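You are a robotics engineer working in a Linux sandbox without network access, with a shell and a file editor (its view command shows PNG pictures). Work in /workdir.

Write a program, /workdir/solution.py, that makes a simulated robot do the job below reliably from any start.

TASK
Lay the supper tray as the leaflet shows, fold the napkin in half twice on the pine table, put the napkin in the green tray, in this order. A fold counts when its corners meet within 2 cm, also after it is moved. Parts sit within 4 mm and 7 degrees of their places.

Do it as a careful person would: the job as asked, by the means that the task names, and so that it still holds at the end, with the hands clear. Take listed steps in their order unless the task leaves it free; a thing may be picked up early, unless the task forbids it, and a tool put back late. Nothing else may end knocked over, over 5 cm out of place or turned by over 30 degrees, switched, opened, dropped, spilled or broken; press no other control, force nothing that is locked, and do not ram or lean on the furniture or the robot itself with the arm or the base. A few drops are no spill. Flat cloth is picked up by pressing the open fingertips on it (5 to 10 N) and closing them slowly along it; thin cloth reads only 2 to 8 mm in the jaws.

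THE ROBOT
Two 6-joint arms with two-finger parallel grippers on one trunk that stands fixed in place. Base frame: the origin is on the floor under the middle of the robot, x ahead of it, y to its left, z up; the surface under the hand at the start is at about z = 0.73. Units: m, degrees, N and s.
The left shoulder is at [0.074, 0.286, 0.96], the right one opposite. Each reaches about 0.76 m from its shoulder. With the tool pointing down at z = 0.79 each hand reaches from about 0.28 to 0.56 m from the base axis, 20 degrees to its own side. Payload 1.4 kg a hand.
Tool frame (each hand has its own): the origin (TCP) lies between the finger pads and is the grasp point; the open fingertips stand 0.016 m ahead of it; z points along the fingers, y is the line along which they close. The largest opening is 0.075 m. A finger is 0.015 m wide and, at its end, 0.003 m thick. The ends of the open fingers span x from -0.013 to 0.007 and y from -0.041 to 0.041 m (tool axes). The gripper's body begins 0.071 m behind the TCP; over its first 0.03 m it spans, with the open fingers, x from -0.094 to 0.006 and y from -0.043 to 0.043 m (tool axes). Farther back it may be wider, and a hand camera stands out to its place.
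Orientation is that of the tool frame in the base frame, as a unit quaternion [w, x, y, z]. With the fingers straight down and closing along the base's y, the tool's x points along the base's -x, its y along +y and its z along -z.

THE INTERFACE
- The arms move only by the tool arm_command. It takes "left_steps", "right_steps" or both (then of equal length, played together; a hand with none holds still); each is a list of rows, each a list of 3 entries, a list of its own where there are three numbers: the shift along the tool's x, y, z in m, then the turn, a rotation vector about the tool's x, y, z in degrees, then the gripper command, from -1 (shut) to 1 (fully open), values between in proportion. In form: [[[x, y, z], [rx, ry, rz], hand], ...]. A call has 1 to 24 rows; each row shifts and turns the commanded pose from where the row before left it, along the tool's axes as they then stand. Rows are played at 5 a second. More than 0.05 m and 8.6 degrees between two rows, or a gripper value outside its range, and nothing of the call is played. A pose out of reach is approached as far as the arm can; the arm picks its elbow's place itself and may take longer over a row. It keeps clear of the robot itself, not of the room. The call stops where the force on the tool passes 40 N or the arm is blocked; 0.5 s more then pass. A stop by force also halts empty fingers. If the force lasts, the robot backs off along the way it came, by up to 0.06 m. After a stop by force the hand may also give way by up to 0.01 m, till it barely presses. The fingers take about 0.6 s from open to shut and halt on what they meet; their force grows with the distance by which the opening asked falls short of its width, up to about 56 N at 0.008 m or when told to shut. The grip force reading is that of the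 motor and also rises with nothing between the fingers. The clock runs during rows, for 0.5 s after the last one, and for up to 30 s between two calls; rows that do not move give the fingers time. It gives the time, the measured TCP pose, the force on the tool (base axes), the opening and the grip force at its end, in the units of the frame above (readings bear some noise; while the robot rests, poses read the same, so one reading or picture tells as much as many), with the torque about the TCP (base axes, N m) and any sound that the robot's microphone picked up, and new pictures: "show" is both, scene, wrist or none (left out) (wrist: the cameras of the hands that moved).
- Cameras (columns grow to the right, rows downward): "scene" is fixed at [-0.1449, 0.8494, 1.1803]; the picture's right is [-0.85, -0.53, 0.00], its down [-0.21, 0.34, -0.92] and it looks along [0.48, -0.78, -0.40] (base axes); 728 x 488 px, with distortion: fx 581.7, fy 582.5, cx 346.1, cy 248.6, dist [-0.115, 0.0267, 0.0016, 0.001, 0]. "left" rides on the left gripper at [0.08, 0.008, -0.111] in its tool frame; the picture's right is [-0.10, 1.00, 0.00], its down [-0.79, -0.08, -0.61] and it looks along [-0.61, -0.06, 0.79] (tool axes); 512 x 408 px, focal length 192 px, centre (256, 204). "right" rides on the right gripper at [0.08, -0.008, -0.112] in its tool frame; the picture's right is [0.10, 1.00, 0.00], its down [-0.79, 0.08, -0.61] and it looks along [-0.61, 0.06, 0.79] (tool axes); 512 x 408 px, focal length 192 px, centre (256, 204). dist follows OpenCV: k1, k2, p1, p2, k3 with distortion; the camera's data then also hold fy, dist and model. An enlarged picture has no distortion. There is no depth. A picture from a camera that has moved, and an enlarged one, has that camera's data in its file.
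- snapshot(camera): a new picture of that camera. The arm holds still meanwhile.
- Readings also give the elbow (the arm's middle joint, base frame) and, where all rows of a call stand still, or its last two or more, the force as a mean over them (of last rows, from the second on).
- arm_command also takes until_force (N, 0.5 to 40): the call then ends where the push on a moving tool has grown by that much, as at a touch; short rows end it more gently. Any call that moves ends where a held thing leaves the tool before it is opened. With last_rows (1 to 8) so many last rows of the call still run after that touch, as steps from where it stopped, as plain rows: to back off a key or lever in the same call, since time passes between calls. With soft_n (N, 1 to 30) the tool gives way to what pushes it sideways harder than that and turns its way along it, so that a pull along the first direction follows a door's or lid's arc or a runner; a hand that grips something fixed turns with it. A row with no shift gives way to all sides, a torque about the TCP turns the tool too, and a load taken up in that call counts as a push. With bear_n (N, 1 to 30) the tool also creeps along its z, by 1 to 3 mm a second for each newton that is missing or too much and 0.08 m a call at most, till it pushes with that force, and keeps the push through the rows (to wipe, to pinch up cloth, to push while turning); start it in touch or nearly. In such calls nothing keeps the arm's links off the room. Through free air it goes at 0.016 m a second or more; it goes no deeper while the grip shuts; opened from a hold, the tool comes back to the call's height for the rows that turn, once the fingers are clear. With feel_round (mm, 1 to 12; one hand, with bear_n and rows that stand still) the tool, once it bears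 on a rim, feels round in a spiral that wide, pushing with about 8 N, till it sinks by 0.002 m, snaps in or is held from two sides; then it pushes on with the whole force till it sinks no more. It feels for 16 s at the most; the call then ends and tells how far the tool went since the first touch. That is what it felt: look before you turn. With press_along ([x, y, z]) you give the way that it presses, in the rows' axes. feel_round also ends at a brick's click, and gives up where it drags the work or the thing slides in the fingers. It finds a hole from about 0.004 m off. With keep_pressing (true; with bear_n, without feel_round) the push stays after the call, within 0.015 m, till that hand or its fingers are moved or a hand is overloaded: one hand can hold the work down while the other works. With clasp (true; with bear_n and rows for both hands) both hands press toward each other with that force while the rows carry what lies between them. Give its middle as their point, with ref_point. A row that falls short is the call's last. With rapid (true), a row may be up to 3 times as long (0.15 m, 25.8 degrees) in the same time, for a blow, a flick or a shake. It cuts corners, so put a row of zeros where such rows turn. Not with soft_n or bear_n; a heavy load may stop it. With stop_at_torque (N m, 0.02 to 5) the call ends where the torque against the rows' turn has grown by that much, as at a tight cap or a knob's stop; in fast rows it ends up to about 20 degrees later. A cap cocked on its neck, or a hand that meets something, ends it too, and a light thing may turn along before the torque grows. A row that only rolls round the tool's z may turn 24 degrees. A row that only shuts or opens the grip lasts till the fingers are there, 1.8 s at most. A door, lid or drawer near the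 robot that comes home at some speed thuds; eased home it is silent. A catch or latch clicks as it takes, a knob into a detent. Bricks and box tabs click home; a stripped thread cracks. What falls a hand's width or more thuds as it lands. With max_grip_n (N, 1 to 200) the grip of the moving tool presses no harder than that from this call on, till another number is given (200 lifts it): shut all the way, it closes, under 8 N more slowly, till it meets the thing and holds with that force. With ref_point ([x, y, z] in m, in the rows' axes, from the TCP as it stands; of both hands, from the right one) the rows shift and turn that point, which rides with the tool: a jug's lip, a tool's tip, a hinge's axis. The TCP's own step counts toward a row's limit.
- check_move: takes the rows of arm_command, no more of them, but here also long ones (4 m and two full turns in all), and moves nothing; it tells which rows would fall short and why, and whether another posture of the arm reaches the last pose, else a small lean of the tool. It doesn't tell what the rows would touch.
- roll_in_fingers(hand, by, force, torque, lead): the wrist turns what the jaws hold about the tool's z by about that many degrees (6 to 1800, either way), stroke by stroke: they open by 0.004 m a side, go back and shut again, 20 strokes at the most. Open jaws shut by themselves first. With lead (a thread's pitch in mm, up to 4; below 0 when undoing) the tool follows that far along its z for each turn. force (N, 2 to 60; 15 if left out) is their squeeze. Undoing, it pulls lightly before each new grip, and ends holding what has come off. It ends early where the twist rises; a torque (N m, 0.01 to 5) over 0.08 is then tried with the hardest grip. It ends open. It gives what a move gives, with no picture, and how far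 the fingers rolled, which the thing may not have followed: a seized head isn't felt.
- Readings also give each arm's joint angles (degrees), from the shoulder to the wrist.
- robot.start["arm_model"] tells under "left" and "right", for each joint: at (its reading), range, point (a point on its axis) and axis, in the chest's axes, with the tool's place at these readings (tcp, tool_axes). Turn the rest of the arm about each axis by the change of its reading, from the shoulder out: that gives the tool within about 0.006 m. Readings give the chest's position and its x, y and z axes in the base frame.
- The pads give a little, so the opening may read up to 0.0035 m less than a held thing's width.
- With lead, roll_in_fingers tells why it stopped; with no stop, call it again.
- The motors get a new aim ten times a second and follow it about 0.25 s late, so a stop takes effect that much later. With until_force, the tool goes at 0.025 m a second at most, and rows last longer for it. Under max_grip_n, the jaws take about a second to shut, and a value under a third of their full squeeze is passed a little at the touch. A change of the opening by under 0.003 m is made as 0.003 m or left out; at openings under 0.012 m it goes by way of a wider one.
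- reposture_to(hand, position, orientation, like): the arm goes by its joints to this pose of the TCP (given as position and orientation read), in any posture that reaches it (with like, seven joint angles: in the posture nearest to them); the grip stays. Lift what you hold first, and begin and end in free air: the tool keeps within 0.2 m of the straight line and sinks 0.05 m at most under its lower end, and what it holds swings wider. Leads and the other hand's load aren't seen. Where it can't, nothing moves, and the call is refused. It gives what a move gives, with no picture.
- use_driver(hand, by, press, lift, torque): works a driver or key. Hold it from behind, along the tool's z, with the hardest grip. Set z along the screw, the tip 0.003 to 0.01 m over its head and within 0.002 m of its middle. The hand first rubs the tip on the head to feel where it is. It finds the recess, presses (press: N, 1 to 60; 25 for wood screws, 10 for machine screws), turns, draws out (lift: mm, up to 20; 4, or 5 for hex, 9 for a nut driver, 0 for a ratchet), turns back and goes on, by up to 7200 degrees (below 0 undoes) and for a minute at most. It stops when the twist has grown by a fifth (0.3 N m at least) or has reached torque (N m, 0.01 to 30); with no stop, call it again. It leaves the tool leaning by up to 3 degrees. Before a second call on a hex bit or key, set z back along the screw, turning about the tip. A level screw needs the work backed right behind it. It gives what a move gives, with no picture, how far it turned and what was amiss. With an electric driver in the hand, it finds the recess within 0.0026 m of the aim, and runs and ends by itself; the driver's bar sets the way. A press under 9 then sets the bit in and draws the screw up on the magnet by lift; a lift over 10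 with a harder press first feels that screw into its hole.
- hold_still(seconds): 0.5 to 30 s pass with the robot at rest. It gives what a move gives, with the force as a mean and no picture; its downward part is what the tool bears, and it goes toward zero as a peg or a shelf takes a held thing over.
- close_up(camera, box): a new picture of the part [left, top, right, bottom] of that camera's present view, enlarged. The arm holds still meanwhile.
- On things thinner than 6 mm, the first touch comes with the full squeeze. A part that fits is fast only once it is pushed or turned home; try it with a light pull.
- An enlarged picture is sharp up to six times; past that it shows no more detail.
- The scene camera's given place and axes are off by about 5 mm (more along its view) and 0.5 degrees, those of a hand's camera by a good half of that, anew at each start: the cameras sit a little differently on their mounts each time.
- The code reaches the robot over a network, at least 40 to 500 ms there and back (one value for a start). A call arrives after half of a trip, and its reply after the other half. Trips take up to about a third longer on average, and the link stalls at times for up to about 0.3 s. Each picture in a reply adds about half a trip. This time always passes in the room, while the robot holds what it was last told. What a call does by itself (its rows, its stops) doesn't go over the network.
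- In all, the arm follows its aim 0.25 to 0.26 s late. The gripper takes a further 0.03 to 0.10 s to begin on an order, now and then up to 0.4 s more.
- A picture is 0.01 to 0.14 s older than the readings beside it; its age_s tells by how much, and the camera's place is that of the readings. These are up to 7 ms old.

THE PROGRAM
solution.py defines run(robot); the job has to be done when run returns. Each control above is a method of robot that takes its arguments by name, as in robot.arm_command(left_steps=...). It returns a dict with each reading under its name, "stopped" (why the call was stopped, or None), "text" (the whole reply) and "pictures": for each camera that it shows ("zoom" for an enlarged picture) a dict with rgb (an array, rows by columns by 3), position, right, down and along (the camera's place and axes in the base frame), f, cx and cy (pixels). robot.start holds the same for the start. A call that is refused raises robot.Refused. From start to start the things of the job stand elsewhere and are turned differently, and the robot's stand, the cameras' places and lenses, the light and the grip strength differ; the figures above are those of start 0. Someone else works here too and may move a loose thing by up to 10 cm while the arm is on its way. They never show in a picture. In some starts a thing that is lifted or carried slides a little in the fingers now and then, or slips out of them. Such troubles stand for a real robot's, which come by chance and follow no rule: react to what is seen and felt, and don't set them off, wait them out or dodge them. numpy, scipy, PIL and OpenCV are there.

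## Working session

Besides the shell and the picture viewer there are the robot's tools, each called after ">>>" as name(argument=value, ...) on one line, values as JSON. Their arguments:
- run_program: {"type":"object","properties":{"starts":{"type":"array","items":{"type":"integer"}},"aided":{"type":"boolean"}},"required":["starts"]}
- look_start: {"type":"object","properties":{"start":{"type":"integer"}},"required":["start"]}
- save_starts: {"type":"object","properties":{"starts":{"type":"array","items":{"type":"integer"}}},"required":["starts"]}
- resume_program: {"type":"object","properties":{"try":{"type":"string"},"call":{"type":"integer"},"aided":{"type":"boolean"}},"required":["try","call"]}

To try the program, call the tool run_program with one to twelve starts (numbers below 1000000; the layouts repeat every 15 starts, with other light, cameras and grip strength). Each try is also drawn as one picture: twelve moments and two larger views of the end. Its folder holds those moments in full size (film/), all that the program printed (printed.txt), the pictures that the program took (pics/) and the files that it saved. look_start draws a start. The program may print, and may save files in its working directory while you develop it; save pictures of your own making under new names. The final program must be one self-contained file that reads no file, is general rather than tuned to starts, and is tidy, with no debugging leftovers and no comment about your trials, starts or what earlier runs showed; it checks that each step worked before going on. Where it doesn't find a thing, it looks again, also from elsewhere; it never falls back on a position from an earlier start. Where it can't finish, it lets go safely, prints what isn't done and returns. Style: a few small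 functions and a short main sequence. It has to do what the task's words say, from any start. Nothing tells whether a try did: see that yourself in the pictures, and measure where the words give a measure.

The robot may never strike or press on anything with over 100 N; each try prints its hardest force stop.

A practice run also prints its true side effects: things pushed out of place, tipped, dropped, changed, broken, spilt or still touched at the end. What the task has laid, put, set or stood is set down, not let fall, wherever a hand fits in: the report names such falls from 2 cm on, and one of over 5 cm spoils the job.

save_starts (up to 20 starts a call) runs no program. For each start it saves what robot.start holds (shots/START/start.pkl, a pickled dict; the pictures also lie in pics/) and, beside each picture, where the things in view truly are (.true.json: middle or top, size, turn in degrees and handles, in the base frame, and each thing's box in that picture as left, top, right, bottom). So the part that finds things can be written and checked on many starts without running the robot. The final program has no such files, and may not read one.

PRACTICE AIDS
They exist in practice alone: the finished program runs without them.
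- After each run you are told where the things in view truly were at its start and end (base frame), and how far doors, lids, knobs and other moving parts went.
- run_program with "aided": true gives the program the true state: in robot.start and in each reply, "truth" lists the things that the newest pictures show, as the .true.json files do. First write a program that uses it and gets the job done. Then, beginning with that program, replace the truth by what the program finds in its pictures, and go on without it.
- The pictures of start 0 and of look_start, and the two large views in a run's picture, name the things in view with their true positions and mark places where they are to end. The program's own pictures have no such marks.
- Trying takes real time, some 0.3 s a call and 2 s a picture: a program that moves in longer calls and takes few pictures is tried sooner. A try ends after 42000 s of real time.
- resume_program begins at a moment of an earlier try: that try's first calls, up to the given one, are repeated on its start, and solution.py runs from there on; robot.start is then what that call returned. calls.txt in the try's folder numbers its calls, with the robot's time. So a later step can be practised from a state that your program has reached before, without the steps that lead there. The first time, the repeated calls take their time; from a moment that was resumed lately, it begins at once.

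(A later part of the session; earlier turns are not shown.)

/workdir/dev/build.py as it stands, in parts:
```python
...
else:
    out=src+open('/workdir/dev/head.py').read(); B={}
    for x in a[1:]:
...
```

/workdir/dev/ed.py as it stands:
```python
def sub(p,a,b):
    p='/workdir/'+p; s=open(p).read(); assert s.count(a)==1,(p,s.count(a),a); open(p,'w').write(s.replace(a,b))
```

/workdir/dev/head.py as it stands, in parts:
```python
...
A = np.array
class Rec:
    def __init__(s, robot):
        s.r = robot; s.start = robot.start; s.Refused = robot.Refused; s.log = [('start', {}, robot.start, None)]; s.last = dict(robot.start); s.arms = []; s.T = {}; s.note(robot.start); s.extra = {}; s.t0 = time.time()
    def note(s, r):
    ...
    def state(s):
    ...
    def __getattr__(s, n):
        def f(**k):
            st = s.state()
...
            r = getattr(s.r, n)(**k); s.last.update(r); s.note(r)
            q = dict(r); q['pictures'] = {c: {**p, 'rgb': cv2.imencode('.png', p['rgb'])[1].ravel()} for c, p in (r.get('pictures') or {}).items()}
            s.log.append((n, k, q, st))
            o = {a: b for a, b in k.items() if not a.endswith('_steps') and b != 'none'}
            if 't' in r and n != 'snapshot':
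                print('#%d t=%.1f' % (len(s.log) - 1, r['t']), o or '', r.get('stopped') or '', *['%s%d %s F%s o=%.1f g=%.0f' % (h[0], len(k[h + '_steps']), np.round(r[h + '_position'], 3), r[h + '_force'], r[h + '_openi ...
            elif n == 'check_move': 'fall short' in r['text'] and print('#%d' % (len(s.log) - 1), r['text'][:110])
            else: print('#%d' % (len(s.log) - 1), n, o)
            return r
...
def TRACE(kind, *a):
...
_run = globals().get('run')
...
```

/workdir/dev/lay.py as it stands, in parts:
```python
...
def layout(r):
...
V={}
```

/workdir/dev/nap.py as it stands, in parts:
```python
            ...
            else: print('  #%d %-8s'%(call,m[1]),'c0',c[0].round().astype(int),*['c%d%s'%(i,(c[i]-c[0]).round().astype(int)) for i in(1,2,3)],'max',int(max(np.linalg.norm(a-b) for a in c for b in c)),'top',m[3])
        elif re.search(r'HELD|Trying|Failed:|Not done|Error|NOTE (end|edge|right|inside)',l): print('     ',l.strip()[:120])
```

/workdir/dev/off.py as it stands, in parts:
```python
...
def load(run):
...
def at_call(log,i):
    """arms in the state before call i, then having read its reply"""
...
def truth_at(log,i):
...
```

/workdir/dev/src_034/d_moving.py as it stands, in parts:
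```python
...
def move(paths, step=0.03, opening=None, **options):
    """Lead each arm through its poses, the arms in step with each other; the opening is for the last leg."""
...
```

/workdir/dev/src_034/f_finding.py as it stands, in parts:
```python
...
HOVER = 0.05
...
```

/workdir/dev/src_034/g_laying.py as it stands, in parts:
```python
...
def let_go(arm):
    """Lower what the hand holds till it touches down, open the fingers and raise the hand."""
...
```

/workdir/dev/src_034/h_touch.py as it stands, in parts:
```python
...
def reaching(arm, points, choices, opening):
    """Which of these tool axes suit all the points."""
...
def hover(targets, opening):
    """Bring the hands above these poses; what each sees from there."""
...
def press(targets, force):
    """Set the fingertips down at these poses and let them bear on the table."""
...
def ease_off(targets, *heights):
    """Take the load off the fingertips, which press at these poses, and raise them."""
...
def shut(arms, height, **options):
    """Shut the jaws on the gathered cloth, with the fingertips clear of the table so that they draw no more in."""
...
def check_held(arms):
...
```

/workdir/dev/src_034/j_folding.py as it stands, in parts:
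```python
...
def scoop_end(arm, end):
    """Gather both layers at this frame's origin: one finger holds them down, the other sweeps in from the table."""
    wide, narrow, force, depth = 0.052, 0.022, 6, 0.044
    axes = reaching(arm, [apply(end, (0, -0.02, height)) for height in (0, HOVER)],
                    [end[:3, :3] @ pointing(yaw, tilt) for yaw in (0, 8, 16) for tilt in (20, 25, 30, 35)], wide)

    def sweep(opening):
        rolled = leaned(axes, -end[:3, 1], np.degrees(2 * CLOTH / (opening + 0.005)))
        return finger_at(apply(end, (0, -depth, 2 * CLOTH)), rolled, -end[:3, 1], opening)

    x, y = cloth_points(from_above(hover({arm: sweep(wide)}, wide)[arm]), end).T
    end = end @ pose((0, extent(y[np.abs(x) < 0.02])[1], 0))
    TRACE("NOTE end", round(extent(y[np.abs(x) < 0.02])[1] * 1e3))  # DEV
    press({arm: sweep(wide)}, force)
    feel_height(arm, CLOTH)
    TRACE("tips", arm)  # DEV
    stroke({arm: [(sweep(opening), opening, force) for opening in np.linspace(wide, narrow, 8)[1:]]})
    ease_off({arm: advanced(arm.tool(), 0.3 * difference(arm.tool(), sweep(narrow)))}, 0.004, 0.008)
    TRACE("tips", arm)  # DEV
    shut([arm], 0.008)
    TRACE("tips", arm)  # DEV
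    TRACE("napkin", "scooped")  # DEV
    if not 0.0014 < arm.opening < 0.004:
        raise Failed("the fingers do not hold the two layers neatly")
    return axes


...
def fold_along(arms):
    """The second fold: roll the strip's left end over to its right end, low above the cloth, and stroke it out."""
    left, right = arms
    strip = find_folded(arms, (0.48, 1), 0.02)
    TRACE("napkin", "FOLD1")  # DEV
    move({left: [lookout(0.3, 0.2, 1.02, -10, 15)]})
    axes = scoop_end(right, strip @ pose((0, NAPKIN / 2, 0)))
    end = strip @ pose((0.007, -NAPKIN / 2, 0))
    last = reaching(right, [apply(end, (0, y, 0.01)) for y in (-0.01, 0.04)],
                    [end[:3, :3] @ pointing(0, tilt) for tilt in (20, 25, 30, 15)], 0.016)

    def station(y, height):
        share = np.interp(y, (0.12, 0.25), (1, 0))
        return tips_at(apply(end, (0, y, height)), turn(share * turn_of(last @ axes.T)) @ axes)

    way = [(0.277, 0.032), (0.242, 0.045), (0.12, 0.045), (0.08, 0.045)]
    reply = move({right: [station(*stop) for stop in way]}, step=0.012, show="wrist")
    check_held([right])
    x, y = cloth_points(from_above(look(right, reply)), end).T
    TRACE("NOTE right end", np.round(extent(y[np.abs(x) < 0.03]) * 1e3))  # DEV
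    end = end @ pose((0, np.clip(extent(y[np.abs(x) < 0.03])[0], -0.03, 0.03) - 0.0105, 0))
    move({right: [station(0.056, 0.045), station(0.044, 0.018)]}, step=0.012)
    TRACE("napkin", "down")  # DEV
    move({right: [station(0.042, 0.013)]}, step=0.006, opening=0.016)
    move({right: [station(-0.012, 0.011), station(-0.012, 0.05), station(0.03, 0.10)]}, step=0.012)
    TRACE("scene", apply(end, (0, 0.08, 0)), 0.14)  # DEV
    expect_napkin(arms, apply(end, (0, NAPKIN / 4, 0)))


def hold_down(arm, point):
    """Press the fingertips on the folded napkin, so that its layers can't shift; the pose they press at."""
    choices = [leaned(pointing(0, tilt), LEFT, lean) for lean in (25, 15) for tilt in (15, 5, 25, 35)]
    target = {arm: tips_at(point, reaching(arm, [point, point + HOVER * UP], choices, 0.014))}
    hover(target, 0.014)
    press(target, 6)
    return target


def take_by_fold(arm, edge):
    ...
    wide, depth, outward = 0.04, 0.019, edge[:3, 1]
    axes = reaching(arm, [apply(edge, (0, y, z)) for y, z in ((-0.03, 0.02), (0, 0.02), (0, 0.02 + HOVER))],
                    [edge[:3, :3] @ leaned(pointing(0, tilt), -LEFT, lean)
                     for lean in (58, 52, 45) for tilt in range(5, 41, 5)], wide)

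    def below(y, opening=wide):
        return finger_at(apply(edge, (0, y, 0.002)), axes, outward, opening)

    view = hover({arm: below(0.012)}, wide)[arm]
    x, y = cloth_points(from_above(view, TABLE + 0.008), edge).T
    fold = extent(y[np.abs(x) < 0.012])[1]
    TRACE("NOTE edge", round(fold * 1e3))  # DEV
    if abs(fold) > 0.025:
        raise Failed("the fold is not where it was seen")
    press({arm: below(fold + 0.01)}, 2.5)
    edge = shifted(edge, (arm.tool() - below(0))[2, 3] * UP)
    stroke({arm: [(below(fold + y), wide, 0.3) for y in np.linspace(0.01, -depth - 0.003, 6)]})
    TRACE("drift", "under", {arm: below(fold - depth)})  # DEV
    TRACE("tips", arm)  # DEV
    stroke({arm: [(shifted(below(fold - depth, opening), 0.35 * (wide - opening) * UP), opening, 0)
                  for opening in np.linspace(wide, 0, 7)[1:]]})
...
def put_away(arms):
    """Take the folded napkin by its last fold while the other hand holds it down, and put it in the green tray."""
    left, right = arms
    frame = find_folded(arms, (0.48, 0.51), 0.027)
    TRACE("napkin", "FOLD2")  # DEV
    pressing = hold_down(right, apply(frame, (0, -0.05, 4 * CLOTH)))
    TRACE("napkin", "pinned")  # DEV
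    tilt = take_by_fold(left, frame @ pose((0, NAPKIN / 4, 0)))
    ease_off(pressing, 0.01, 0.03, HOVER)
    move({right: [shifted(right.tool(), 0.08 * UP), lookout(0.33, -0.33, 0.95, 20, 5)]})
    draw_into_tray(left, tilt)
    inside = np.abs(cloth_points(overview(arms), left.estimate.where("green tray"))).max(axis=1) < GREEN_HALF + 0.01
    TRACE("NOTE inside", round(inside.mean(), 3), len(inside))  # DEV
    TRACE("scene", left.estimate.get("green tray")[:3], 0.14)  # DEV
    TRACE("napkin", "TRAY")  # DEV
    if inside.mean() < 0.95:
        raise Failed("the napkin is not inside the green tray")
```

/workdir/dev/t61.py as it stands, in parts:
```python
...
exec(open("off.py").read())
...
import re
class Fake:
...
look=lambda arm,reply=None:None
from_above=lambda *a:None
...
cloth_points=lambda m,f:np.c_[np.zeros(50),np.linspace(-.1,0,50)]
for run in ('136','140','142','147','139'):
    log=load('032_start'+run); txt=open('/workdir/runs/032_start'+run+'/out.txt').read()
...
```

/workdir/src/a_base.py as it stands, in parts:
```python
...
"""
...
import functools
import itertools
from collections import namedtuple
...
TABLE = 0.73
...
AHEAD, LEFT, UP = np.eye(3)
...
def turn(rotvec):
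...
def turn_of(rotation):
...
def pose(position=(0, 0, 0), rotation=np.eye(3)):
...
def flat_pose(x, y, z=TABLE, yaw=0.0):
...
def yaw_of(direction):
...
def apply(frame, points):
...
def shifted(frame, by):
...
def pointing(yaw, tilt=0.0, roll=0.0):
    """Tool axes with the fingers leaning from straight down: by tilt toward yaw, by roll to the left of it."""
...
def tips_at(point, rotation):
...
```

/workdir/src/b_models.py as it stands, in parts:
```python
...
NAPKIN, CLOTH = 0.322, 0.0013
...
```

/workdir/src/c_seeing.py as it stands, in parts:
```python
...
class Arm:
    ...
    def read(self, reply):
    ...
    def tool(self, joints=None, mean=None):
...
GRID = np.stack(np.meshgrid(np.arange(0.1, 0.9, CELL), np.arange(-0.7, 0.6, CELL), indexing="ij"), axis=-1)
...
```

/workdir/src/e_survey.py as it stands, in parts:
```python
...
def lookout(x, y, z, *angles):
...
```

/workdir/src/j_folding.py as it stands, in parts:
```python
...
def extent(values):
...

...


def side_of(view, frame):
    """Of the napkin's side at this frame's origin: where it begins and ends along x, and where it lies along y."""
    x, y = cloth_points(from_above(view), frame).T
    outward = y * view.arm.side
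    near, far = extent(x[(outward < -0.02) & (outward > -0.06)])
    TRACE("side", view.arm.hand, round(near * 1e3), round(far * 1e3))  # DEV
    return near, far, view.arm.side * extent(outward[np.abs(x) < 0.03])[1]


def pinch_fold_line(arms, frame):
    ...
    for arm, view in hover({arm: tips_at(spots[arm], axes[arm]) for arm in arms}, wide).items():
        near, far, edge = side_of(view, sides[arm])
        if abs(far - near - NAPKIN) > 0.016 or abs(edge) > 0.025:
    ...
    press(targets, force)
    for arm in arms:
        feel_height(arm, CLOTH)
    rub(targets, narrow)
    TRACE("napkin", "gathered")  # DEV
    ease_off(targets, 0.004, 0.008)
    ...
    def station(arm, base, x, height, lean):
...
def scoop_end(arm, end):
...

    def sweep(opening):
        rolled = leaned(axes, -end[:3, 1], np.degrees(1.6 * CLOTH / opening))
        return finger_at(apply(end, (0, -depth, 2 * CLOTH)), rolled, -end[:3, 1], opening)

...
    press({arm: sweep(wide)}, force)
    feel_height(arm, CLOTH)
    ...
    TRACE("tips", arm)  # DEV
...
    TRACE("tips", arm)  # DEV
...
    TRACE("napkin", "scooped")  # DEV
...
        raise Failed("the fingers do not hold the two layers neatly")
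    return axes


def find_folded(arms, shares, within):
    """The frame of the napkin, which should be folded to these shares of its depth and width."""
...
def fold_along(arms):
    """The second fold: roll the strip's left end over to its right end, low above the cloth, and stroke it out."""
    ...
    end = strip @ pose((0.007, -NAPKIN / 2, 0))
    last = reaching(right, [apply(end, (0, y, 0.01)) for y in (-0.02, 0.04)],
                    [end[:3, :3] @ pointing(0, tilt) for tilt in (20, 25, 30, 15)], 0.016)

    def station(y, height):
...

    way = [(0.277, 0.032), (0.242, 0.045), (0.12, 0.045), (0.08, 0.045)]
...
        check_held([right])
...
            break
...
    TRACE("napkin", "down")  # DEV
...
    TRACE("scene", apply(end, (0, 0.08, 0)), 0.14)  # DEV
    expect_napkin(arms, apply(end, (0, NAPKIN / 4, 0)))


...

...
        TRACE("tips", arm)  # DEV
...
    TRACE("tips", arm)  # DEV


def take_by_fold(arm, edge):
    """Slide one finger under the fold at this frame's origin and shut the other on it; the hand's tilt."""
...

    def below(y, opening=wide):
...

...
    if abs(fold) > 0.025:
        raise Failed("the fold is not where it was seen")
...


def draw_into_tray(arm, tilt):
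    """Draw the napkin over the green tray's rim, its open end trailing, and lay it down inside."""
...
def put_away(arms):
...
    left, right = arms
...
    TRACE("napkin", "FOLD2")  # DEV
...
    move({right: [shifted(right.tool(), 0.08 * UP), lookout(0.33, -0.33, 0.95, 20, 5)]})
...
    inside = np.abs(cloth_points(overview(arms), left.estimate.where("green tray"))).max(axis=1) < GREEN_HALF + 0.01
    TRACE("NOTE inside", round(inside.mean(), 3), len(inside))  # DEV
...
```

```bash
cd /workdir/dev; cat > p2.py <<'EOF'
from ed import sub
J='src/j_folding.py'
sub(J,'''def side_of(view, frame):''','''def ends_of(view, frame, height=0.0):
    """Where the napkin begins and ends along this frame's y axis."""
    x, y = cloth_points(from_above(view, TABLE + height), frame).T
    TRACE("NOTE ends", np.round(extent(y[np.abs(x) < 0.02]) * 1e3))  # DEV
    return extent(y[np.abs(x) < 0.02])


def side_of(view, frame):''')
sub(J,"np.degrees(2 * CLOTH / (opening + 0.005))","np.degrees(1.6 * CLOTH / opening)")
sub(J,'''    x, y = cloth_points(from_above(hover({arm: sweep(wide)}, wide)[arm]), end).T
    end = end @ pose((0, extent(y[np.abs(x) < 0.02])[1], 0))
    TRACE("NOTE end", round(extent(y[np.abs(x) < 0.02])[1] * 1e3))  # DEV
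''','''    end = end @ pose(ends_of(hover({arm: sweep(wide)}, wide)[arm], end)[1] * LEFT)
''')
sub(J,'''    shut([arm], 0.008)
    TRACE("tips", arm)  # DEV
    TRACE("napkin", "scooped")  # DEV
    if not 0.0014 < arm.opening < 0.004:
''','''    masks = from_above(look(arm, shut([arm], 0.0065, show="wrist")))
    swept = np.abs(GRID - apply(end, (0.013, -0.014, 0))[:2]).max(axis=2) < 0.007
    TRACE("tips", arm)  # DEV
    TRACE("NOTE swept", masks["cloth"][swept].sum(), masks["wood"][swept].sum())  # DEV
    TRACE("napkin", "scooped")  # DEV
    left_behind = arm.opening < 0.0022 and masks["cloth"][swept].sum() > masks["wood"][swept].sum()
    if left_behind or not 0.0014 < arm.opening < 0.004:
''')
sub(J,'''    reply = move({right: [station(*stop) for stop in way]}, step=0.012, show="wrist")
    check_held([right])
    x, y = cloth_points(from_above(look(right, reply)), end).T
    TRACE("NOTE right end", np.round(extent(y[np.abs(x) < 0.03]) * 1e3))  # DEV
    end = end @ pose((0, np.clip(extent(y[np.abs(x) < 0.03])[0], -0.03, 0.03) - 0.0105, 0))
    move({right: [station(0.056, 0.045), station(0.044, 0.018)]}, step=0.012)
    TRACE("napkin", "down")  # DEV
    move({right: [station(0.042, 0.013)]}, step=0.006, opening=0.016)
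    move({right: [station(-0.012, 0.011), station(-0.012, 0.05), station(0.03, 0.10)]}, step=0.012)
''','''    for stops in (way, way[-1:], way[-1:]):
        reply = move({right: [station(*stop) for stop in stops]}, step=0.012, show="wrist")
        check_held([right])
        slid = ends_of(look(right, reply), end)[0]
        end = end @ pose(slid * LEFT)
        if slid > -0.012:
            break
    move({right: [station(0.0455, 0.045), station(0.0335, 0.018)]}, step=0.012)
    TRACE("napkin", "down")  # DEV
    move({right: [station(0.0315, 0.013)]}, step=0.006, opening=0.016)
    move({right: [station(-0.0225, 0.011), station(-0.0225, 0.05), station(0.02, 0.10)]}, step=0.012)
''')
sub(J,'''    def station(y, height):
        share = np.interp(y, (0.12, 0.25), (1, 0))
        return tips_at(apply(end, (0, y, height)), turn(share * turn_of(last @ axes.T)) @ axes)
''','''    def station(y, height):
        point, share = apply(end, (0, y, height)), np.interp(y, (0.12, 0.25), (1, 0))
        return tips_at(point, reaching(right, [point], [turn(share * turn_of(last @ axes.T)) @ axes], 0))
''')
sub(J,"for y in (-0.01, 0.04)],","for y in (-0.02, 0.04)],")
s=open('../'+J).read(); a=s.index('def hold_down'); b=s.index('def take_by_fold')
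s=s[:a]+'''def crease(arm, edge):
    """Press the fold at this frame's origin flat, so that it can't roll when it is gripped."""
    def target(x):
        point = apply(edge, (x, -0.02, 4 * CLOTH))
        choices = [edge[:3, :3] @ pointing(0, tilt) for tilt in (10, 15, 20, 25, 30, 35, 5)]
        return {arm: tips_at(point, reaching(arm, [point, point + HOVER * UP], choices, 0.014))}

    edge = edge @ pose(ends_of(hover(target(0), 0.014)[arm], edge, 0.008)[1] * LEFT)
    for x in V["tamps"]:
        move({arm: [shifted(target(x)[arm], 0.04 * UP)]})
        press(target(x), 8)
        TRACE("tips", arm)  # DEV
        ease_off(target(x), 0.01, 0.025, 0.04)
    TRACE("tips", arm)  # DEV


'''+s[b:]
open('../'+J,'w').write(s)
sub(J,'''    view = hover({arm: below(0.012)}, wide)[arm]
    x, y = cloth_points(from_above(view, TABLE + 0.008), edge).T
    fold = extent(y[np.abs(x) < 0.012])[1]
    TRACE("NOTE edge", round(fold * 1e3))  # DEV
''','''    fold = ends_of(hover({arm: below(0.012)}, wide)[arm], edge, 0.008)[1]
''')
sub(J,'''    """Take the folded napkin by its last fold while the other hand holds it down, and put it in the green tray."""''','''    """Crease the napkin's last fold, take it there and put it in the green tray."""''')
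sub(J,'''    frame = find_folded(arms, (0.48, 0.51), 0.027)
    TRACE("napkin", "FOLD2")  # DEV
    pressing = hold_down(right, apply(frame, (0, -0.05, 4 * CLOTH)))
    TRACE("napkin", "pinned")  # DEV
    tilt = take_by_fold(left, frame @ pose((0, NAPKIN / 4, 0)))
    ease_off(pressing, 0.01, 0.03, HOVER)
    move({right: [shifted(right.tool(), 0.08 * UP), lookout(0.33, -0.33, 0.95, 20, 5)]})
    draw_into_tray(left, tilt)
''','''    edge = find_folded(arms, (0.48, 0.51), 0.027) @ pose(NAPKIN / 4 * LEFT)
    TRACE("napkin", "FOLD2")  # DEV
    crease(right, edge)
    TRACE("napkin", "creased")  # DEV
    move({right: [shifted(right.tool(), 0.08 * UP), lookout(0.33, -0.33, 0.95, 20, 5)]})
    TRACE("scene", edge[:3, 3], 0.12)  # DEV
    draw_into_tray(left, take_by_fold(left, edge))
''')
sub('src/k_main.py','''        for arm in arms:
            let_go(arm)
''','''        for arm in arms:
            with contextlib.suppress(robot.Refused):
                let_go(arm)
''')
sub('src/a_base.py','import functools\n','import contextlib\nimport functools\n')
sub('dev/head.py','''            st = s.state()
''','''            st = s.state()
            if time.time() - s.t0 > 2100: raise RuntimeError('wall time')
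''')
sub('dev/head.py',"s.note(robot.start); s.extra = {}","s.note(robot.start); s.extra = {}; s.t0 = time.time()")
EOF
python3 p2.py; cat > e22.py <<'EOF'
def main(r):
    V['tamps'] = (0.04, -0.04, 0) if layout(r) % 2 == 0 else (0,)
    print('NOTE variant', V)
    _run(r)
EOF
cd ..; python3 dev/build.py lay.py+e22.py; grep -h wall runs/034_start*/out.txt | grep cpu; grep -n "^HOVER\|^CLEAR" src/*.py
cd dev; sed -i 's/^VERB\[0\]=False/VERB[0]=False; V={"tamps":(.04,-.04,0)}/' t61.py; python3 t61.py 2>&1 | grep -v "station\|reaching" | head -30
```

```text
1829 lines
wall 1285.018294095993 cpu 29.688672564
wall 1366.7318360805511 cpu 29.479936072
wall 5194.089535713196 cpu 116.67439146699999
wall 1526.5366840362549 cpu 28.920499533
wall 1697.1229782104492 cpu 43.160057209
wall 1348.2813622951508 cpu 36.64025347
wall 1399.2603995800018 cpu 30.347639442
wall 1374.610286474228 cpu 41.175185369000005
wall 1508.1617352962494 cpu 29.637696071
wall 1491.5494558811188 cpu 39.988056412
wall 1620.5577416419983 cpu 30.284531875
wall 1528.1686217784882 cpu 31.275351888
src/f_finding.py:3:HOVER = 0.05
src/f_finding.py:4:CLEAR = TABLE + 0.11    # a hand at this height passes over all that stands on the table
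136
   NOTE ends [-100.   -0.]
   NOTE ends [-100.   -0.]
   NOTE inside 1.0 50
0.4344155788421631
140
   NOTE ends [-100.   -0.]
   NOTE ends [-100.   -0.]
   NOTE inside 1.0 50
0.6141006946563721
142
   NOTE ends [-100.   -0.]
Traceback (most recent call last):
  File "/workdir/dev/t61.py", line 36, in <module>
    put_away(arms)
    ~~~~~~~~^^^^^^
  File "/workdir/src/j_folding.py", line 240, in put_away
    move({right: [shifted(right.tool(), 0.08 * UP), lookout(0.33, -0.33, 0.95, 20, 5)]})
    ~~~~^^^^^^^^^^^^^^^^^^^^^^^^^^^^^^^^^^^^^^^^^^^^^^^^^^^^^^^^^^^^^^^^^^^^^^^^^^^^^^^^
  File "/workdir/src/d_moving.py", line 51, in move
    raise Failed("a pose is out of reach")
Failed: a pose is out of reach
```

```bash
cd /workdir/dev; python3 - <<'EOF'
from ed import sub
sub('src/j_folding.py',"shifted(right.tool(), 0.08 * UP), lookout(0.33, -0.33","shifted(right.tool(), (-0.035, 0, 0.065)), lookout(0.33, -0.33")
s=open('t61.py').read(); s=s[:s.index('for run in')]
s+='''
from_above=lambda *a:{'cloth':np.zeros(GRID.shape[:2],bool),'wood':np.zeros(GRID.shape[:2],bool)}
ends_of=lambda *a:(0,0)
def TRACE(k,*a):
    if k=='reaching' and a[2]<1: print(a,end=' ')
for d in sorted(glob.glob('/workdir/runs/034_start*')+glob.glob('/workdir/runs/032_start*')):
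    txt=open(d+'/out.txt').read(); key='napkin FOLD1'
    if key not in txt: continue
    log=pickle.load(open(d+'/log.pkl','rb')); c=int(re.findall(r'^#(\\d+)',txt[:txt.index(key)],re.M)[-1])
    arms=list(at_call(log,c).values()); f=Fake(arms,log[0][2])
    for a in arms: a.robot=f; a.aim=a.reading
    T=A(truth_at(log,c)['napkin']['own_corners']); print('\\n',d[-3:],end=' ')
    yaw=yaw_of(T[1]-T[0])-90; S=flat_pose(*T[0,:2],TABLE,yaw)
    try:
        find_folded=lambda *a:S@pose((-.08,.161,0)); fold_along(arms); print('|',end=' ')
        find_folded=lambda *a:S@pose((-.08,.088,0)); put_away(arms)
    except Failed as e: print('FAILED',e)
'''
open('t71.py','w').write(s)
EOF
python3 t71.py
```

```text
 136 | 
 137 | 
 138 | 
 140 | 
 141 | 
 142 | 
 144 | 
 147 | 
 148 | 
 149 | 
 150 | 
 151 | 
 153 | 
 154 | 
 158 | 
 161 | 
 163 | 
 164 | 
```

```bash
cd /workdir; python3 dev/build.py lay.py+e22.py; rm -rf dev/src_035; cp -r src dev/src_035; sed -i 's/NOTE (end|edge|right|inside)/NOTE (end|edge|right|inside|swept|variant)/' dev/nap.py
```

```text
1829 lines
```

>>> run_program(starts=[165,167,168,169,170,171,172,174,175,176,177,178], aided=true)

```text
start 165: the program ran to its end; ended at 334 s after 284 calls; force stops 0; side effects: none; picture: runs/035_start165/film.png
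truly, at the start (base frame, m): rice bowl middle [0.555, -0.229, 0.757], turned 175.0 degrees; relish dish middle [0.62, -0.396, 0.743], turned 120.0 degrees; tea cup middle [0.498, -0.352, 0.759], turned 41.0 degrees; long chopstick middle [0.271, 0.068, 0.747], turned 75.0 degrees; long chopstick middle [0.308, 0.058, 0.747], turned 75.0 degrees; napkin middle [0.53, 0.02, 0.73], its own corners [[0.693, -0.151, 0.731], [0.698, 0.172, 0.731], [0.376, 0.184, 0.731], [0.37, -0.138, 0.731]], 100% lying open; pine table top [0.598, -0.01, 0.73], turned 90.0 degrees; basket top [0.486, 0.309, 0.735], turned -77.0 degrees; chopstick stand middle [0.29, 0.063, 0.736], turned -105.0 degrees; supper tray middle [0.333, -0.285, 0.742], turned -90.0 degrees; green tray middle [0.486, 0.309, 0.745], turned -77.0 degrees
truly, at the end (base frame, m): rice bowl middle [0.355, -0.207, 0.762], turned 173.0 degrees; relish dish middle [0.361, -0.302, 0.748], turned -166.0 degrees; tea cup middle [0.361, -0.379, 0.764], turned 41.0 degrees; long chopstick middle [0.282, -0.286, 0.753], turned 90.0 degrees; long chopstick middle [0.272, -0.285, 0.753], turned 90.0 degrees; napkin middle [0.476, 0.31, 0.739], its own corners [[0.575, 0.265, 0.737], [0.578, 0.264, 0.738], [0.573, 0.277, 0.74], [0.566, 0.265, 0.736]], 27% lying open; pine table top [0.598, -0.01, 0.73], turned 90.0 degrees; basket top [0.486, 0.309, 0.735], turned -77.0 degrees; chopstick stand middle [0.29, 0.063, 0.736], turned -105.0 degrees; supper tray middle [0.333, -0.285, 0.742], turned -90.0 degrees; green tray middle [0.486, 0.309, 0.745], turned -77.0 degrees

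start 167: the program ran to its end; ended at 457 s after 351 calls; force stops 0; side effects: su napkin is still touched; picture: runs/035_start167/film.png
truly, at the start (base frame, m): rice bowl middle [0.527, -0.211, 0.757], turned 98.0 degrees; relish dish middle [0.48, -0.416, 0.743], turned 88.0 degrees; tea cup middle [0.563, -0.382, 0.759], turned 96.0 degrees; long chopstick middle [0.27, -0.046, 0.747], turned 100.0 degrees; long chopstick middle [0.308, -0.04, 0.747], turned 100.0 degrees; napkin middle [0.457, 0.002, 0.736], its own corners [[0.628, -0.159, 0.731], [0.611, 0.164, 0.732], [0.297, 0.149, 0.75], [0.314, -0.163, 0.755]], 98% lying open; pine table top [0.598, -0.06, 0.73], turned 90.0 degrees; basket top [0.368, 0.228, 0.735], turned -87.0 degrees; chopstick stand middle [0.289, -0.043, 0.736], turned -80.0 degrees; supper tray middle [0.333, -0.335, 0.742], turned -90.0 degrees; green tray middle [0.368, 0.228, 0.745], turned -87.0 degrees
truly, at the end (base frame, m): rice bowl middle [0.356, -0.256, 0.762], turned 101.0 degrees; relish dish middle [0.364, -0.351, 0.748], turned 89.0 degrees; tea cup middle [0.362, -0.429, 0.764], turned 97.0 degrees; long chopstick middle [0.269, -0.335, 0.753], turned 91.0 degrees; long chopstick middle [0.287, -0.336, 0.753], turned 90.0 degrees; napkin middle [0.359, 0.232, 0.74], its own corners [[0.45, 0.163, 0.737], [0.449, 0.169, 0.738], [0.441, 0.172, 0.742], [0.44, 0.163, 0.736]], 25% lying open; pine table top [0.598, -0.06, 0.73], turned 90.0 degrees; basket top [0.368, 0.228, 0.735], turned -87.0 degrees; green tray middle [0.368, 0.228, 0.745], turned -87.0 degrees; supper tray middle [0.334, -0.335, 0.742], turned -90.0 degrees; chopstick stand middle [0.289, -0.043, 0.736], turned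 -80.0 degrees

start 168: the program ran to its end; ended at 376 s after 275 calls; force stops 0; side effects: none; picture: runs/035_start168/film.png
truly, at the start (base frame, m): rice bowl middle [0.502, -0.192, 0.757], turned 67.0 degrees; relish dish middle [0.44, -0.312, 0.743], turned 60.0 degrees; tea cup middle [0.56, -0.415, 0.759], turned -74.0 degrees; long chopstick middle [0.233, 0.084, 0.747], turned 101.0 degrees; long chopstick middle [0.271, 0.092, 0.747], turned 101.0 degrees; napkin middle [0.417, 0.042, 0.732], its own corners [[0.544, -0.157, 0.731], [0.61, 0.159, 0.731], [0.3, 0.223, 0.751], [0.233, -0.076, 0.731]], 100% lying open; pine table top [0.548, -0.01, 0.73], turned 90.0 degrees; basket top [0.363, 0.327, 0.735], turned -92.0 degrees; chopstick stand middle [0.252, 0.088, 0.736], turned -79.0 degrees; supper tray middle [0.283, -0.285, 0.742], turned -90.0 degrees; green tray middle [0.363, 0.327, 0.745], turned -92.0 degrees
truly, at the end (base frame, m): rice bowl middle [0.306, -0.206, 0.762], turned 64.0 degrees; relish dish middle [0.313, -0.302, 0.748], turned 61.0 degrees; tea cup middle [0.311, -0.378, 0.764], turned -71.0 degrees; long chopstick middle [0.222, -0.284, 0.753], turned 90.0 degrees; long chopstick middle [0.232, -0.284, 0.753], turned 90.0 degrees; napkin middle [0.367, 0.326, 0.739], its own corners [[0.454, 0.25, 0.737], [0.452, 0.253, 0.738], [0.453, 0.275, 0.738], [0.443, 0.255, 0.736]], 27% lying open; pine table top [0.548, -0.01, 0.73], turned 90.0 degrees; basket top [0.363, 0.327, 0.735], turned -92.0 degrees; chopstick stand middle [0.252, 0.088, 0.736], turned -79.0 degrees; supper tray middle [0.283, -0.285, 0.742], turned -90.0 degrees; green tray middle [0.363, 0.327, 0.745], turned -92.0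 degrees

start 169: the program ran to its end; ended at 353 s after 281 calls; force stops 0; side effects: none; picture: runs/035_start169/film.png
truly, at the start (base frame, m): rice bowl middle [0.593, -0.245, 0.757], turned -170.0 degrees; relish dish middle [0.555, -0.375, 0.743], turned 107.0 degrees; tea cup middle [0.656, -0.368, 0.759], turned 129.0 degrees; long chopstick middle [0.318, -0.061, 0.747], turned 112.0 degrees; long chopstick middle [0.354, -0.047, 0.747], turned 112.0 degrees; napkin middle [0.572, -0.002, 0.731], its own corners [[0.726, -0.18, 0.731], [0.748, 0.142, 0.731], [0.426, 0.169, 0.735], [0.405, -0.153, 0.731]], 100% lying open; pine table top [0.648, -0.06, 0.73], turned 90.0 degrees; basket top [0.424, 0.273, 0.735], turned -80.0 degrees; chopstick stand middle [0.336, -0.054, 0.736], turned -68.0 degrees; supper tray middle [0.383, -0.335, 0.742], turned -90.0 degrees; green tray middle [0.424, 0.273, 0.745], turned -80.0 degrees
truly, at the end (base frame, m): rice bowl middle [0.404, -0.258, 0.762], turned -168.0 degrees; relish dish middle [0.413, -0.353, 0.748], turned 109.0 degrees; tea cup middle [0.411, -0.429, 0.764], turned 115.0 degrees; long chopstick middle [0.319, -0.332, 0.753], turned 90.0 degrees; long chopstick middle [0.33, -0.333, 0.753], turned 90.0 degrees; napkin middle [0.579, -0.165, 0.736], its own corners [[0.648, -0.252, 0.731], [0.583, -0.195, 0.732], [0.702, -0.099, 0.731], [0.646, -0.238, 0.731]], 34% lying open; pine table top [0.648, -0.06, 0.73], turned 90.0 degrees; basket top [0.418, 0.27, 0.735], turned -82.0 degrees; chopstick stand middle [0.336, -0.054, 0.736], turned -68.0 degrees; green tray middle [0.418, 0.27, 0.745], turned -82.0 degrees; supper tray middle [0.383, -0.335, 0.742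], turned -90.0 degrees

start 170: the program ran to its end; ended at 481 s after 325 calls; force stops 0; side effects: su napkin is still touched; picture: runs/035_start170/film.png
truly, at the start (base frame, m): rice bowl middle [0.551, -0.182, 0.757], turned -3.0 degrees; relish dish middle [0.693, -0.255, 0.743], turned -23.0 degrees; tea cup middle [0.689, -0.398, 0.759], turned 164.0 degrees; long chopstick middle [0.317, 0.026, 0.747], turned 75.0 degrees; long chopstick middle [0.354, 0.016, 0.747], turned 75.0 degrees; napkin middle [0.565, 0.021, 0.73], its own corners [[0.734, -0.143, 0.731], [0.727, 0.179, 0.731], [0.404, 0.177, 0.731], [0.412, -0.144, 0.731]], 100% lying open; pine table top [0.648, -0.01, 0.73], turned 90.0 degrees; basket top [0.406, 0.296, 0.735], turned -75.0 degrees; supper tray middle [0.383, -0.285, 0.742], turned -90.0 degrees; chopstick stand middle [0.335, 0.021, 0.736], turned -105.0 degrees; green tray middle [0.406, 0.296, 0.745], turned -75.0 degrees
truly, at the end (base frame, m): rice bowl middle [0.407, -0.207, 0.762], turned 0.0 degrees; relish dish middle [0.413, -0.303, 0.748], turned 37.0 degrees; tea cup middle [0.412, -0.379, 0.764], turned 149.0 degrees; long chopstick middle [0.322, -0.283, 0.753], turned 89.0 degrees; long chopstick middle [0.334, -0.282, 0.753], turned 89.0 degrees; napkin middle [0.565, -0.18, 0.736], its own corners [[0.655, -0.253, 0.731], [0.64, -0.256, 0.732], [0.627, -0.25, 0.739], [0.649, -0.241, 0.731]], 25% lying open; pine table top [0.648, -0.01, 0.73], turned 90.0 degrees; basket top [0.406, 0.296, 0.735], turned -75.0 degrees; supper tray middle [0.383, -0.285, 0.742], turned -90.0 degrees; chopstick stand middle [0.335, 0.021, 0.736], turned -105.0 degrees; supper tray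 leaflet middle [0.897, -0.178, 0.863], turned -81.0 degrees; green tray middle [0.406, 0.296, 0.745], turned -75.0 degrees

start 171: the program ran to its end; ended at 387 s after 283 calls; force stops 0; side effects: none; picture: runs/035_start171/film.png
truly, at the start (base frame, m): rice bowl middle [0.517, -0.218, 0.757], turned -164.0 degrees; relish dish middle [0.717, -0.376, 0.743], turned 162.0 degrees; tea cup middle [0.495, -0.363, 0.759], turned 15.0 degrees; long chopstick middle [0.286, -0.032, 0.747], turned 96.0 degrees; long chopstick middle [0.324, -0.028, 0.747], turned 96.0 degrees; napkin middle [0.481, -0.026, 0.74], its own corners [[0.608, -0.142, 0.731], [0.602, 0.091, 0.731], [0.378, 0.108, 0.731], [0.386, -0.133, 0.731]], 55% lying open; pine table top [0.598, -0.06, 0.73], turned 90.0 degrees; basket top [0.439, 0.25, 0.735], turned -102.0 degrees; chopstick stand middle [0.305, -0.03, 0.736], turned -84.0 degrees; supper tray middle [0.333, -0.335, 0.742], turned -90.0 degrees; green tray middle [0.439, 0.25, 0.745], turned -102.0 degrees
truly, at the end (base frame, m): rice bowl middle [0.356, -0.257, 0.762], turned -161.0 degrees; relish dish middle [0.363, -0.351, 0.748], turned -151.0 degrees; tea cup middle [0.362, -0.428, 0.764], turned 15.0 degrees; long chopstick middle [0.271, -0.335, 0.753], turned 90.0 degrees; long chopstick middle [0.282, -0.335, 0.753], turned 90.0 degrees; napkin middle [0.435, 0.263, 0.738], its own corners [[0.498, 0.172, 0.737], [0.499, 0.173, 0.737], [0.498, 0.181, 0.738], [0.495, 0.178, 0.736]], 27% lying open; pine table top [0.598, -0.06, 0.73], turned 90.0 degrees; basket top [0.439, 0.25, 0.735], turned -102.0 degrees; chopstick stand middle [0.305, -0.03, 0.736], turned -84.0 degrees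; supper tray middle [0.333, -0.335, 0.742], turned -90.0 degrees; green tray middle [0.439, 0.25, 0.745], turned -102.0 degrees

start 172: the program ran to its end; ended at 481 s after 369 calls; force stops 0; side effects: none; picture: runs/035_start172/film.png
truly, at the start (base frame, m): rice bowl middle [0.62, -0.2, 0.757], turned -170.0 degrees; relish dish middle [0.544, -0.357, 0.743], turned 109.0 degrees; tea cup middle [0.695, -0.385, 0.759], turned 22.0 degrees; long chopstick middle [0.29, 0.008, 0.747], turned 87.0 degrees; long chopstick middle [0.328, 0.005, 0.747], turned 87.0 degrees; napkin middle [0.507, 0.036, 0.731], its own corners [[0.673, -0.132, 0.731], [0.672, 0.191, 0.731], [0.351, 0.195, 0.735], [0.35, -0.124, 0.731]], 100% lying open; pine table top [0.648, -0.01, 0.73], turned 90.0 degrees; basket top [0.482, 0.301, 0.735], turned -89.0 degrees; chopstick stand middle [0.309, 0.006, 0.736], turned -93.0 degrees; supper tray middle [0.383, -0.285, 0.742], turned -90.0 degrees; green tray middle [0.482, 0.301, 0.745], turned -89.0 degrees
truly, at the end (base frame, m): rice bowl middle [0.405, -0.207, 0.762], turned -149.0 degrees; relish dish middle [0.41, -0.302, 0.748], turned 96.0 degrees; tea cup middle [0.412, -0.378, 0.764], turned 5.0 degrees; long chopstick middle [0.318, -0.285, 0.753], turned 90.0 degrees; long chopstick middle [0.331, -0.287, 0.753], turned 90.0 degrees; napkin middle [0.478, 0.307, 0.74], its own corners [[0.572, 0.236, 0.736], [0.549, 0.284, 0.738], [0.561, 0.268, 0.738], [0.561, 0.233, 0.736]], 27% lying open; pine table top [0.648, -0.01, 0.73], turned 90.0 degrees; basket top [0.482, 0.301, 0.735], turned -89.0 degrees; supper tray middle [0.382, -0.285, 0.742], turned -90.0 degrees; chopstick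 stand middle [0.309, 0.006, 0.736], turned -93.0 degrees; green tray middle [0.482, 0.301, 0.745], turned -89.0 degrees

start 174: the program ran to its end; ended at 404 s after 325 calls; force stops 0; side effects: none; picture: runs/035_start174/film.png
truly, at the start (base frame, m): rice bowl middle [0.616, -0.17, 0.757], turned 131.0 degrees; relish dish middle [0.693, -0.307, 0.743], turned 80.0 degrees; tea cup middle [0.561, -0.358, 0.759], turned -165.0 degrees; long chopstick middle [0.319, 0.01, 0.747], turned 93.0 degrees; long chopstick middle [0.357, 0.012, 0.747], turned 93.0 degrees; napkin middle [0.54, 0.046, 0.732], its own corners [[0.688, -0.137, 0.731], [0.719, 0.184, 0.731], [0.404, 0.191, 0.768], [0.368, -0.093, 0.734]], 100% lying open; pine table top [0.648, -0.01, 0.73], turned 90.0 degrees; basket top [0.452, 0.296, 0.735], turned -90.0 degrees; supper tray middle [0.383, -0.285, 0.742], turned -90.0 degrees; chopstick stand middle [0.338, 0.011, 0.736], turned -87.0 degrees; green tray middle [0.452, 0.296, 0.745], turned -90.0 degrees
truly, at the end (base frame, m): rice bowl middle [0.404, -0.208, 0.762], turned 131.0 degrees; relish dish middle [0.411, -0.303, 0.748], turned -172.0 degrees; tea cup middle [0.413, -0.379, 0.764], turned -164.0 degrees; long chopstick middle [0.318, -0.286, 0.753], turned 89.0 degrees; long chopstick middle [0.335, -0.286, 0.753], turned 90.0 degrees; napkin middle [0.451, 0.3, 0.739], its own corners [[0.545, 0.227, 0.737], [0.53, 0.222, 0.737], [0.537, 0.254, 0.74], [0.533, 0.231, 0.736]], 27% lying open; pine table top [0.648, -0.01, 0.73], turned 90.0 degrees; basket top [0.452, 0.296, 0.735], turned -90.0 degrees; chopstick stand middle [0.338, 0.011, 0.736], turned -87.0 degrees; supper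 tray middle [0.382, -0.285, 0.742], turned -90.0 degrees; green tray middle [0.452, 0.296, 0.745], turned -90.0 degrees

start 175: the program ran to its end; ended at 273 s after 233 calls; force stops 0; side effects: none; picture: runs/035_start175/film.png
truly, at the start (base frame, m): rice bowl middle [0.601, -0.277, 0.757], turned 127.0 degrees; relish dish middle [0.547, -0.458, 0.743], turned 118.0 degrees; tea cup middle [0.65, -0.457, 0.759], turned 7.0 degrees; long chopstick middle [0.338, -0.084, 0.747], turned 94.0 degrees; long chopstick middle [0.376, -0.081, 0.747], turned 94.0 degrees; napkin middle [0.521, -0.045, 0.735], its own corners [[0.669, -0.227, 0.731], [0.698, 0.095, 0.731], [0.385, 0.123, 0.751], [0.356, -0.188, 0.741]], 100% lying open; pine table top [0.648, -0.11, 0.73], turned 90.0 degrees; basket top [0.413, 0.197, 0.735], turned -92.0 degrees; chopstick stand middle [0.357, -0.082, 0.736], turned -86.0 degrees; supper tray middle [0.383, -0.385, 0.742], turned -90.0 degrees; green tray middle [0.413, 0.197, 0.745], turned -92.0 degrees
truly, at the end (base frame, m): rice bowl middle [0.406, -0.308, 0.762], turned 129.0 degrees; relish dish middle [0.414, -0.402, 0.748], turned 104.0 degrees; tea cup middle [0.411, -0.479, 0.764], turned -12.0 degrees; long chopstick middle [0.32, -0.383, 0.753], turned 89.0 degrees; long chopstick middle [0.331, -0.385, 0.753], turned 90.0 degrees; napkin middle [0.568, -0.081, 0.731], its own corners [[0.721, -0.252, 0.731], [0.728, 0.065, 0.731], [0.425, 0.083, 0.731], [0.42, -0.236, 0.731]], 97% lying open; pine table top [0.648, -0.11, 0.73], turned 90.0 degrees; basket top [0.413, 0.197, 0.735], turned -92.0 degrees; chopstick stand middle [0.357, -0.082, 0.736], turned -86.0 degrees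; green tray middle [0.413, 0.197, 0.745], turned -92.0 degrees; supper tray middle [0.383, -0.385, 0.742], turned -90.0 degrees

start 176: the program ran to its end; ended at 331 s after 286 calls; force stops 0; side effects: none; picture: runs/035_start176/film.png
truly, at the start (base frame, m): rice bowl middle [0.57, -0.18, 0.757], turned -69.0 degrees; relish dish middle [0.514, -0.416, 0.743], turned 4.0 degrees; tea cup middle [0.516, -0.33, 0.759], turned -162.0 degrees; long chopstick middle [0.223, 0.01, 0.747], turned 101.0 degrees; long chopstick middle [0.26, 0.017, 0.747], turned 101.0 degrees; napkin middle [0.452, 0.048, 0.73], its own corners [[0.608, -0.129, 0.731], [0.627, 0.193, 0.731], [0.305, 0.218, 0.731], [0.286, -0.104, 0.731]], 100% lying open; pine table top [0.548, -0.01, 0.73], turned 90.0 degrees; basket top [0.296, 0.334, 0.735], turned -92.0 degrees; chopstick stand middle [0.242, 0.013, 0.736], turned -79.0 degrees; supper tray middle [0.283, -0.285, 0.742], turned -90.0 degrees; green tray middle [0.296, 0.334, 0.745], turned -92.0 degrees
truly, at the end (base frame, m): rice bowl middle [0.305, -0.206, 0.762], turned -66.0 degrees; relish dish middle [0.314, -0.302, 0.748], turned -57.0 degrees; tea cup middle [0.312, -0.379, 0.764], turned -162.0 degrees; long chopstick middle [0.221, -0.284, 0.753], turned 90.0 degrees; long chopstick middle [0.231, -0.285, 0.753], turned 90.0 degrees; napkin middle [0.29, 0.338, 0.739], its own corners [[0.362, 0.247, 0.736], [0.312, 0.286, 0.737], [0.373, 0.29, 0.757], [0.35, 0.25, 0.736]], 27% lying open; pine table top [0.548, -0.01, 0.73], turned 90.0 degrees; basket top [0.296, 0.334, 0.735], turned -92.0 degrees; chopstick stand middle [0.242, 0.013, 0.736], turned -79.0 degrees; green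 tray middle [0.296, 0.334, 0.745], turned -92.0 degrees; supper tray middle [0.283, -0.285, 0.742], turned -90.0 degrees

start 177: the program ran to its end; ended at 378 s after 329 calls; force stops 0; side effects: none; picture: runs/035_start177/film.png
truly, at the start (base frame, m): rice bowl middle [0.494, -0.279, 0.757], turned 98.0 degrees; relish dish middle [0.625, -0.34, 0.743], turned -23.0 degrees; tea cup middle [0.429, -0.463, 0.759], turned -127.0 degrees; long chopstick middle [0.204, -0.093, 0.747], turned 101.0 degrees; long chopstick middle [0.241, -0.086, 0.747], turned 101.0 degrees; napkin middle [0.46, -0.045, 0.733], its own corners [[0.608, -0.227, 0.731], [0.638, 0.094, 0.731], [0.33, 0.125, 0.761], [0.288, -0.188, 0.731]], 100% lying open; pine table top [0.548, -0.11, 0.73], turned 90.0 degrees; basket top [0.413, 0.203, 0.735], turned -70.0 degrees; chopstick stand middle [0.222, -0.09, 0.736], turned -79.0 degrees; supper tray middle [0.283, -0.385, 0.742], turned -90.0 degrees; green tray middle [0.413, 0.203, 0.745], turned -70.0 degrees
truly, at the end (base frame, m): rice bowl middle [0.306, -0.306, 0.762], turned 98.0 degrees; relish dish middle [0.313, -0.404, 0.748], turned -83.0 degrees; tea cup middle [0.314, -0.479, 0.764], turned -81.0 degrees; long chopstick middle [0.222, -0.385, 0.753], turned 90.0 degrees; long chopstick middle [0.232, -0.387, 0.753], turned 90.0 degrees; napkin middle [0.409, 0.209, 0.739], its own corners [[0.508, 0.162, 0.737], [0.514, 0.167, 0.737], [0.506, 0.171, 0.738], [0.5, 0.162, 0.736]], 27% lying open; pine table top [0.548, -0.11, 0.73], turned 90.0 degrees; basket top [0.413, 0.203, 0.735], turned -70.0 degrees; supper tray middle [0.283, -0.385, 0.742], turned -90.0 degrees; chopstick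 stand middle [0.222, -0.09, 0.736], turned -79.0 degrees; green tray middle [0.413, 0.203, 0.745], turned -70.0 degrees

start 178: the program ran to its end; ended at 442 s after 330 calls; force stops 0; side effects: none; picture: runs/035_start178/film.png
truly, at the start (base frame, m): rice bowl middle [0.527, -0.175, 0.757], turned 95.0 degrees; relish dish middle [0.569, -0.304, 0.743], turned 71.0 degrees; tea cup middle [0.519, -0.417, 0.759], turned -30.0 degrees; long chopstick middle [0.225, 0.083, 0.747], turned 114.0 degrees; long chopstick middle [0.26, 0.098, 0.747], turned 114.0 degrees; napkin middle [0.453, 0.034, 0.731], its own corners [[0.646, -0.102, 0.731], [0.589, 0.216, 0.731], [0.271, 0.164, 0.731], [0.328, -0.147, 0.741]], 100% lying open; pine table top [0.548, -0.01, 0.73], turned 90.0 degrees; basket top [0.353, 0.321, 0.735], turned -91.0 degrees; chopstick stand middle [0.242, 0.091, 0.736], turned -66.0 degrees; supper tray middle [0.283, -0.285, 0.742], turned -90.0 degrees; green tray middle [0.353, 0.321, 0.745], turned -91.0 degrees
truly, at the end (base frame, m): rice bowl middle [0.306, -0.207, 0.762], turned 97.0 degrees; relish dish middle [0.314, -0.303, 0.748], turned 86.0 degrees; tea cup middle [0.314, -0.378, 0.764], turned -30.0 degrees; long chopstick middle [0.223, -0.284, 0.753], turned 90.0 degrees; long chopstick middle [0.233, -0.284, 0.753], turned 90.0 degrees; napkin middle [0.356, 0.323, 0.739], its own corners [[0.442, 0.249, 0.736], [0.445, 0.256, 0.737], [0.438, 0.26, 0.739], [0.435, 0.257, 0.736]], 27% lying open; pine table top [0.548, -0.01, 0.73], turned 90.0 degrees; basket top [0.353, 0.321, 0.735], turned -91.0 degrees; chopstick stand middle [0.242, 0.091, 0.736], turned -66.0 degrees; supper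 tray middle [0.283, -0.285, 0.742], turned -90.0 degrees; green tray middle [0.353, 0.321, 0.745], turned -91.0 degrees
```

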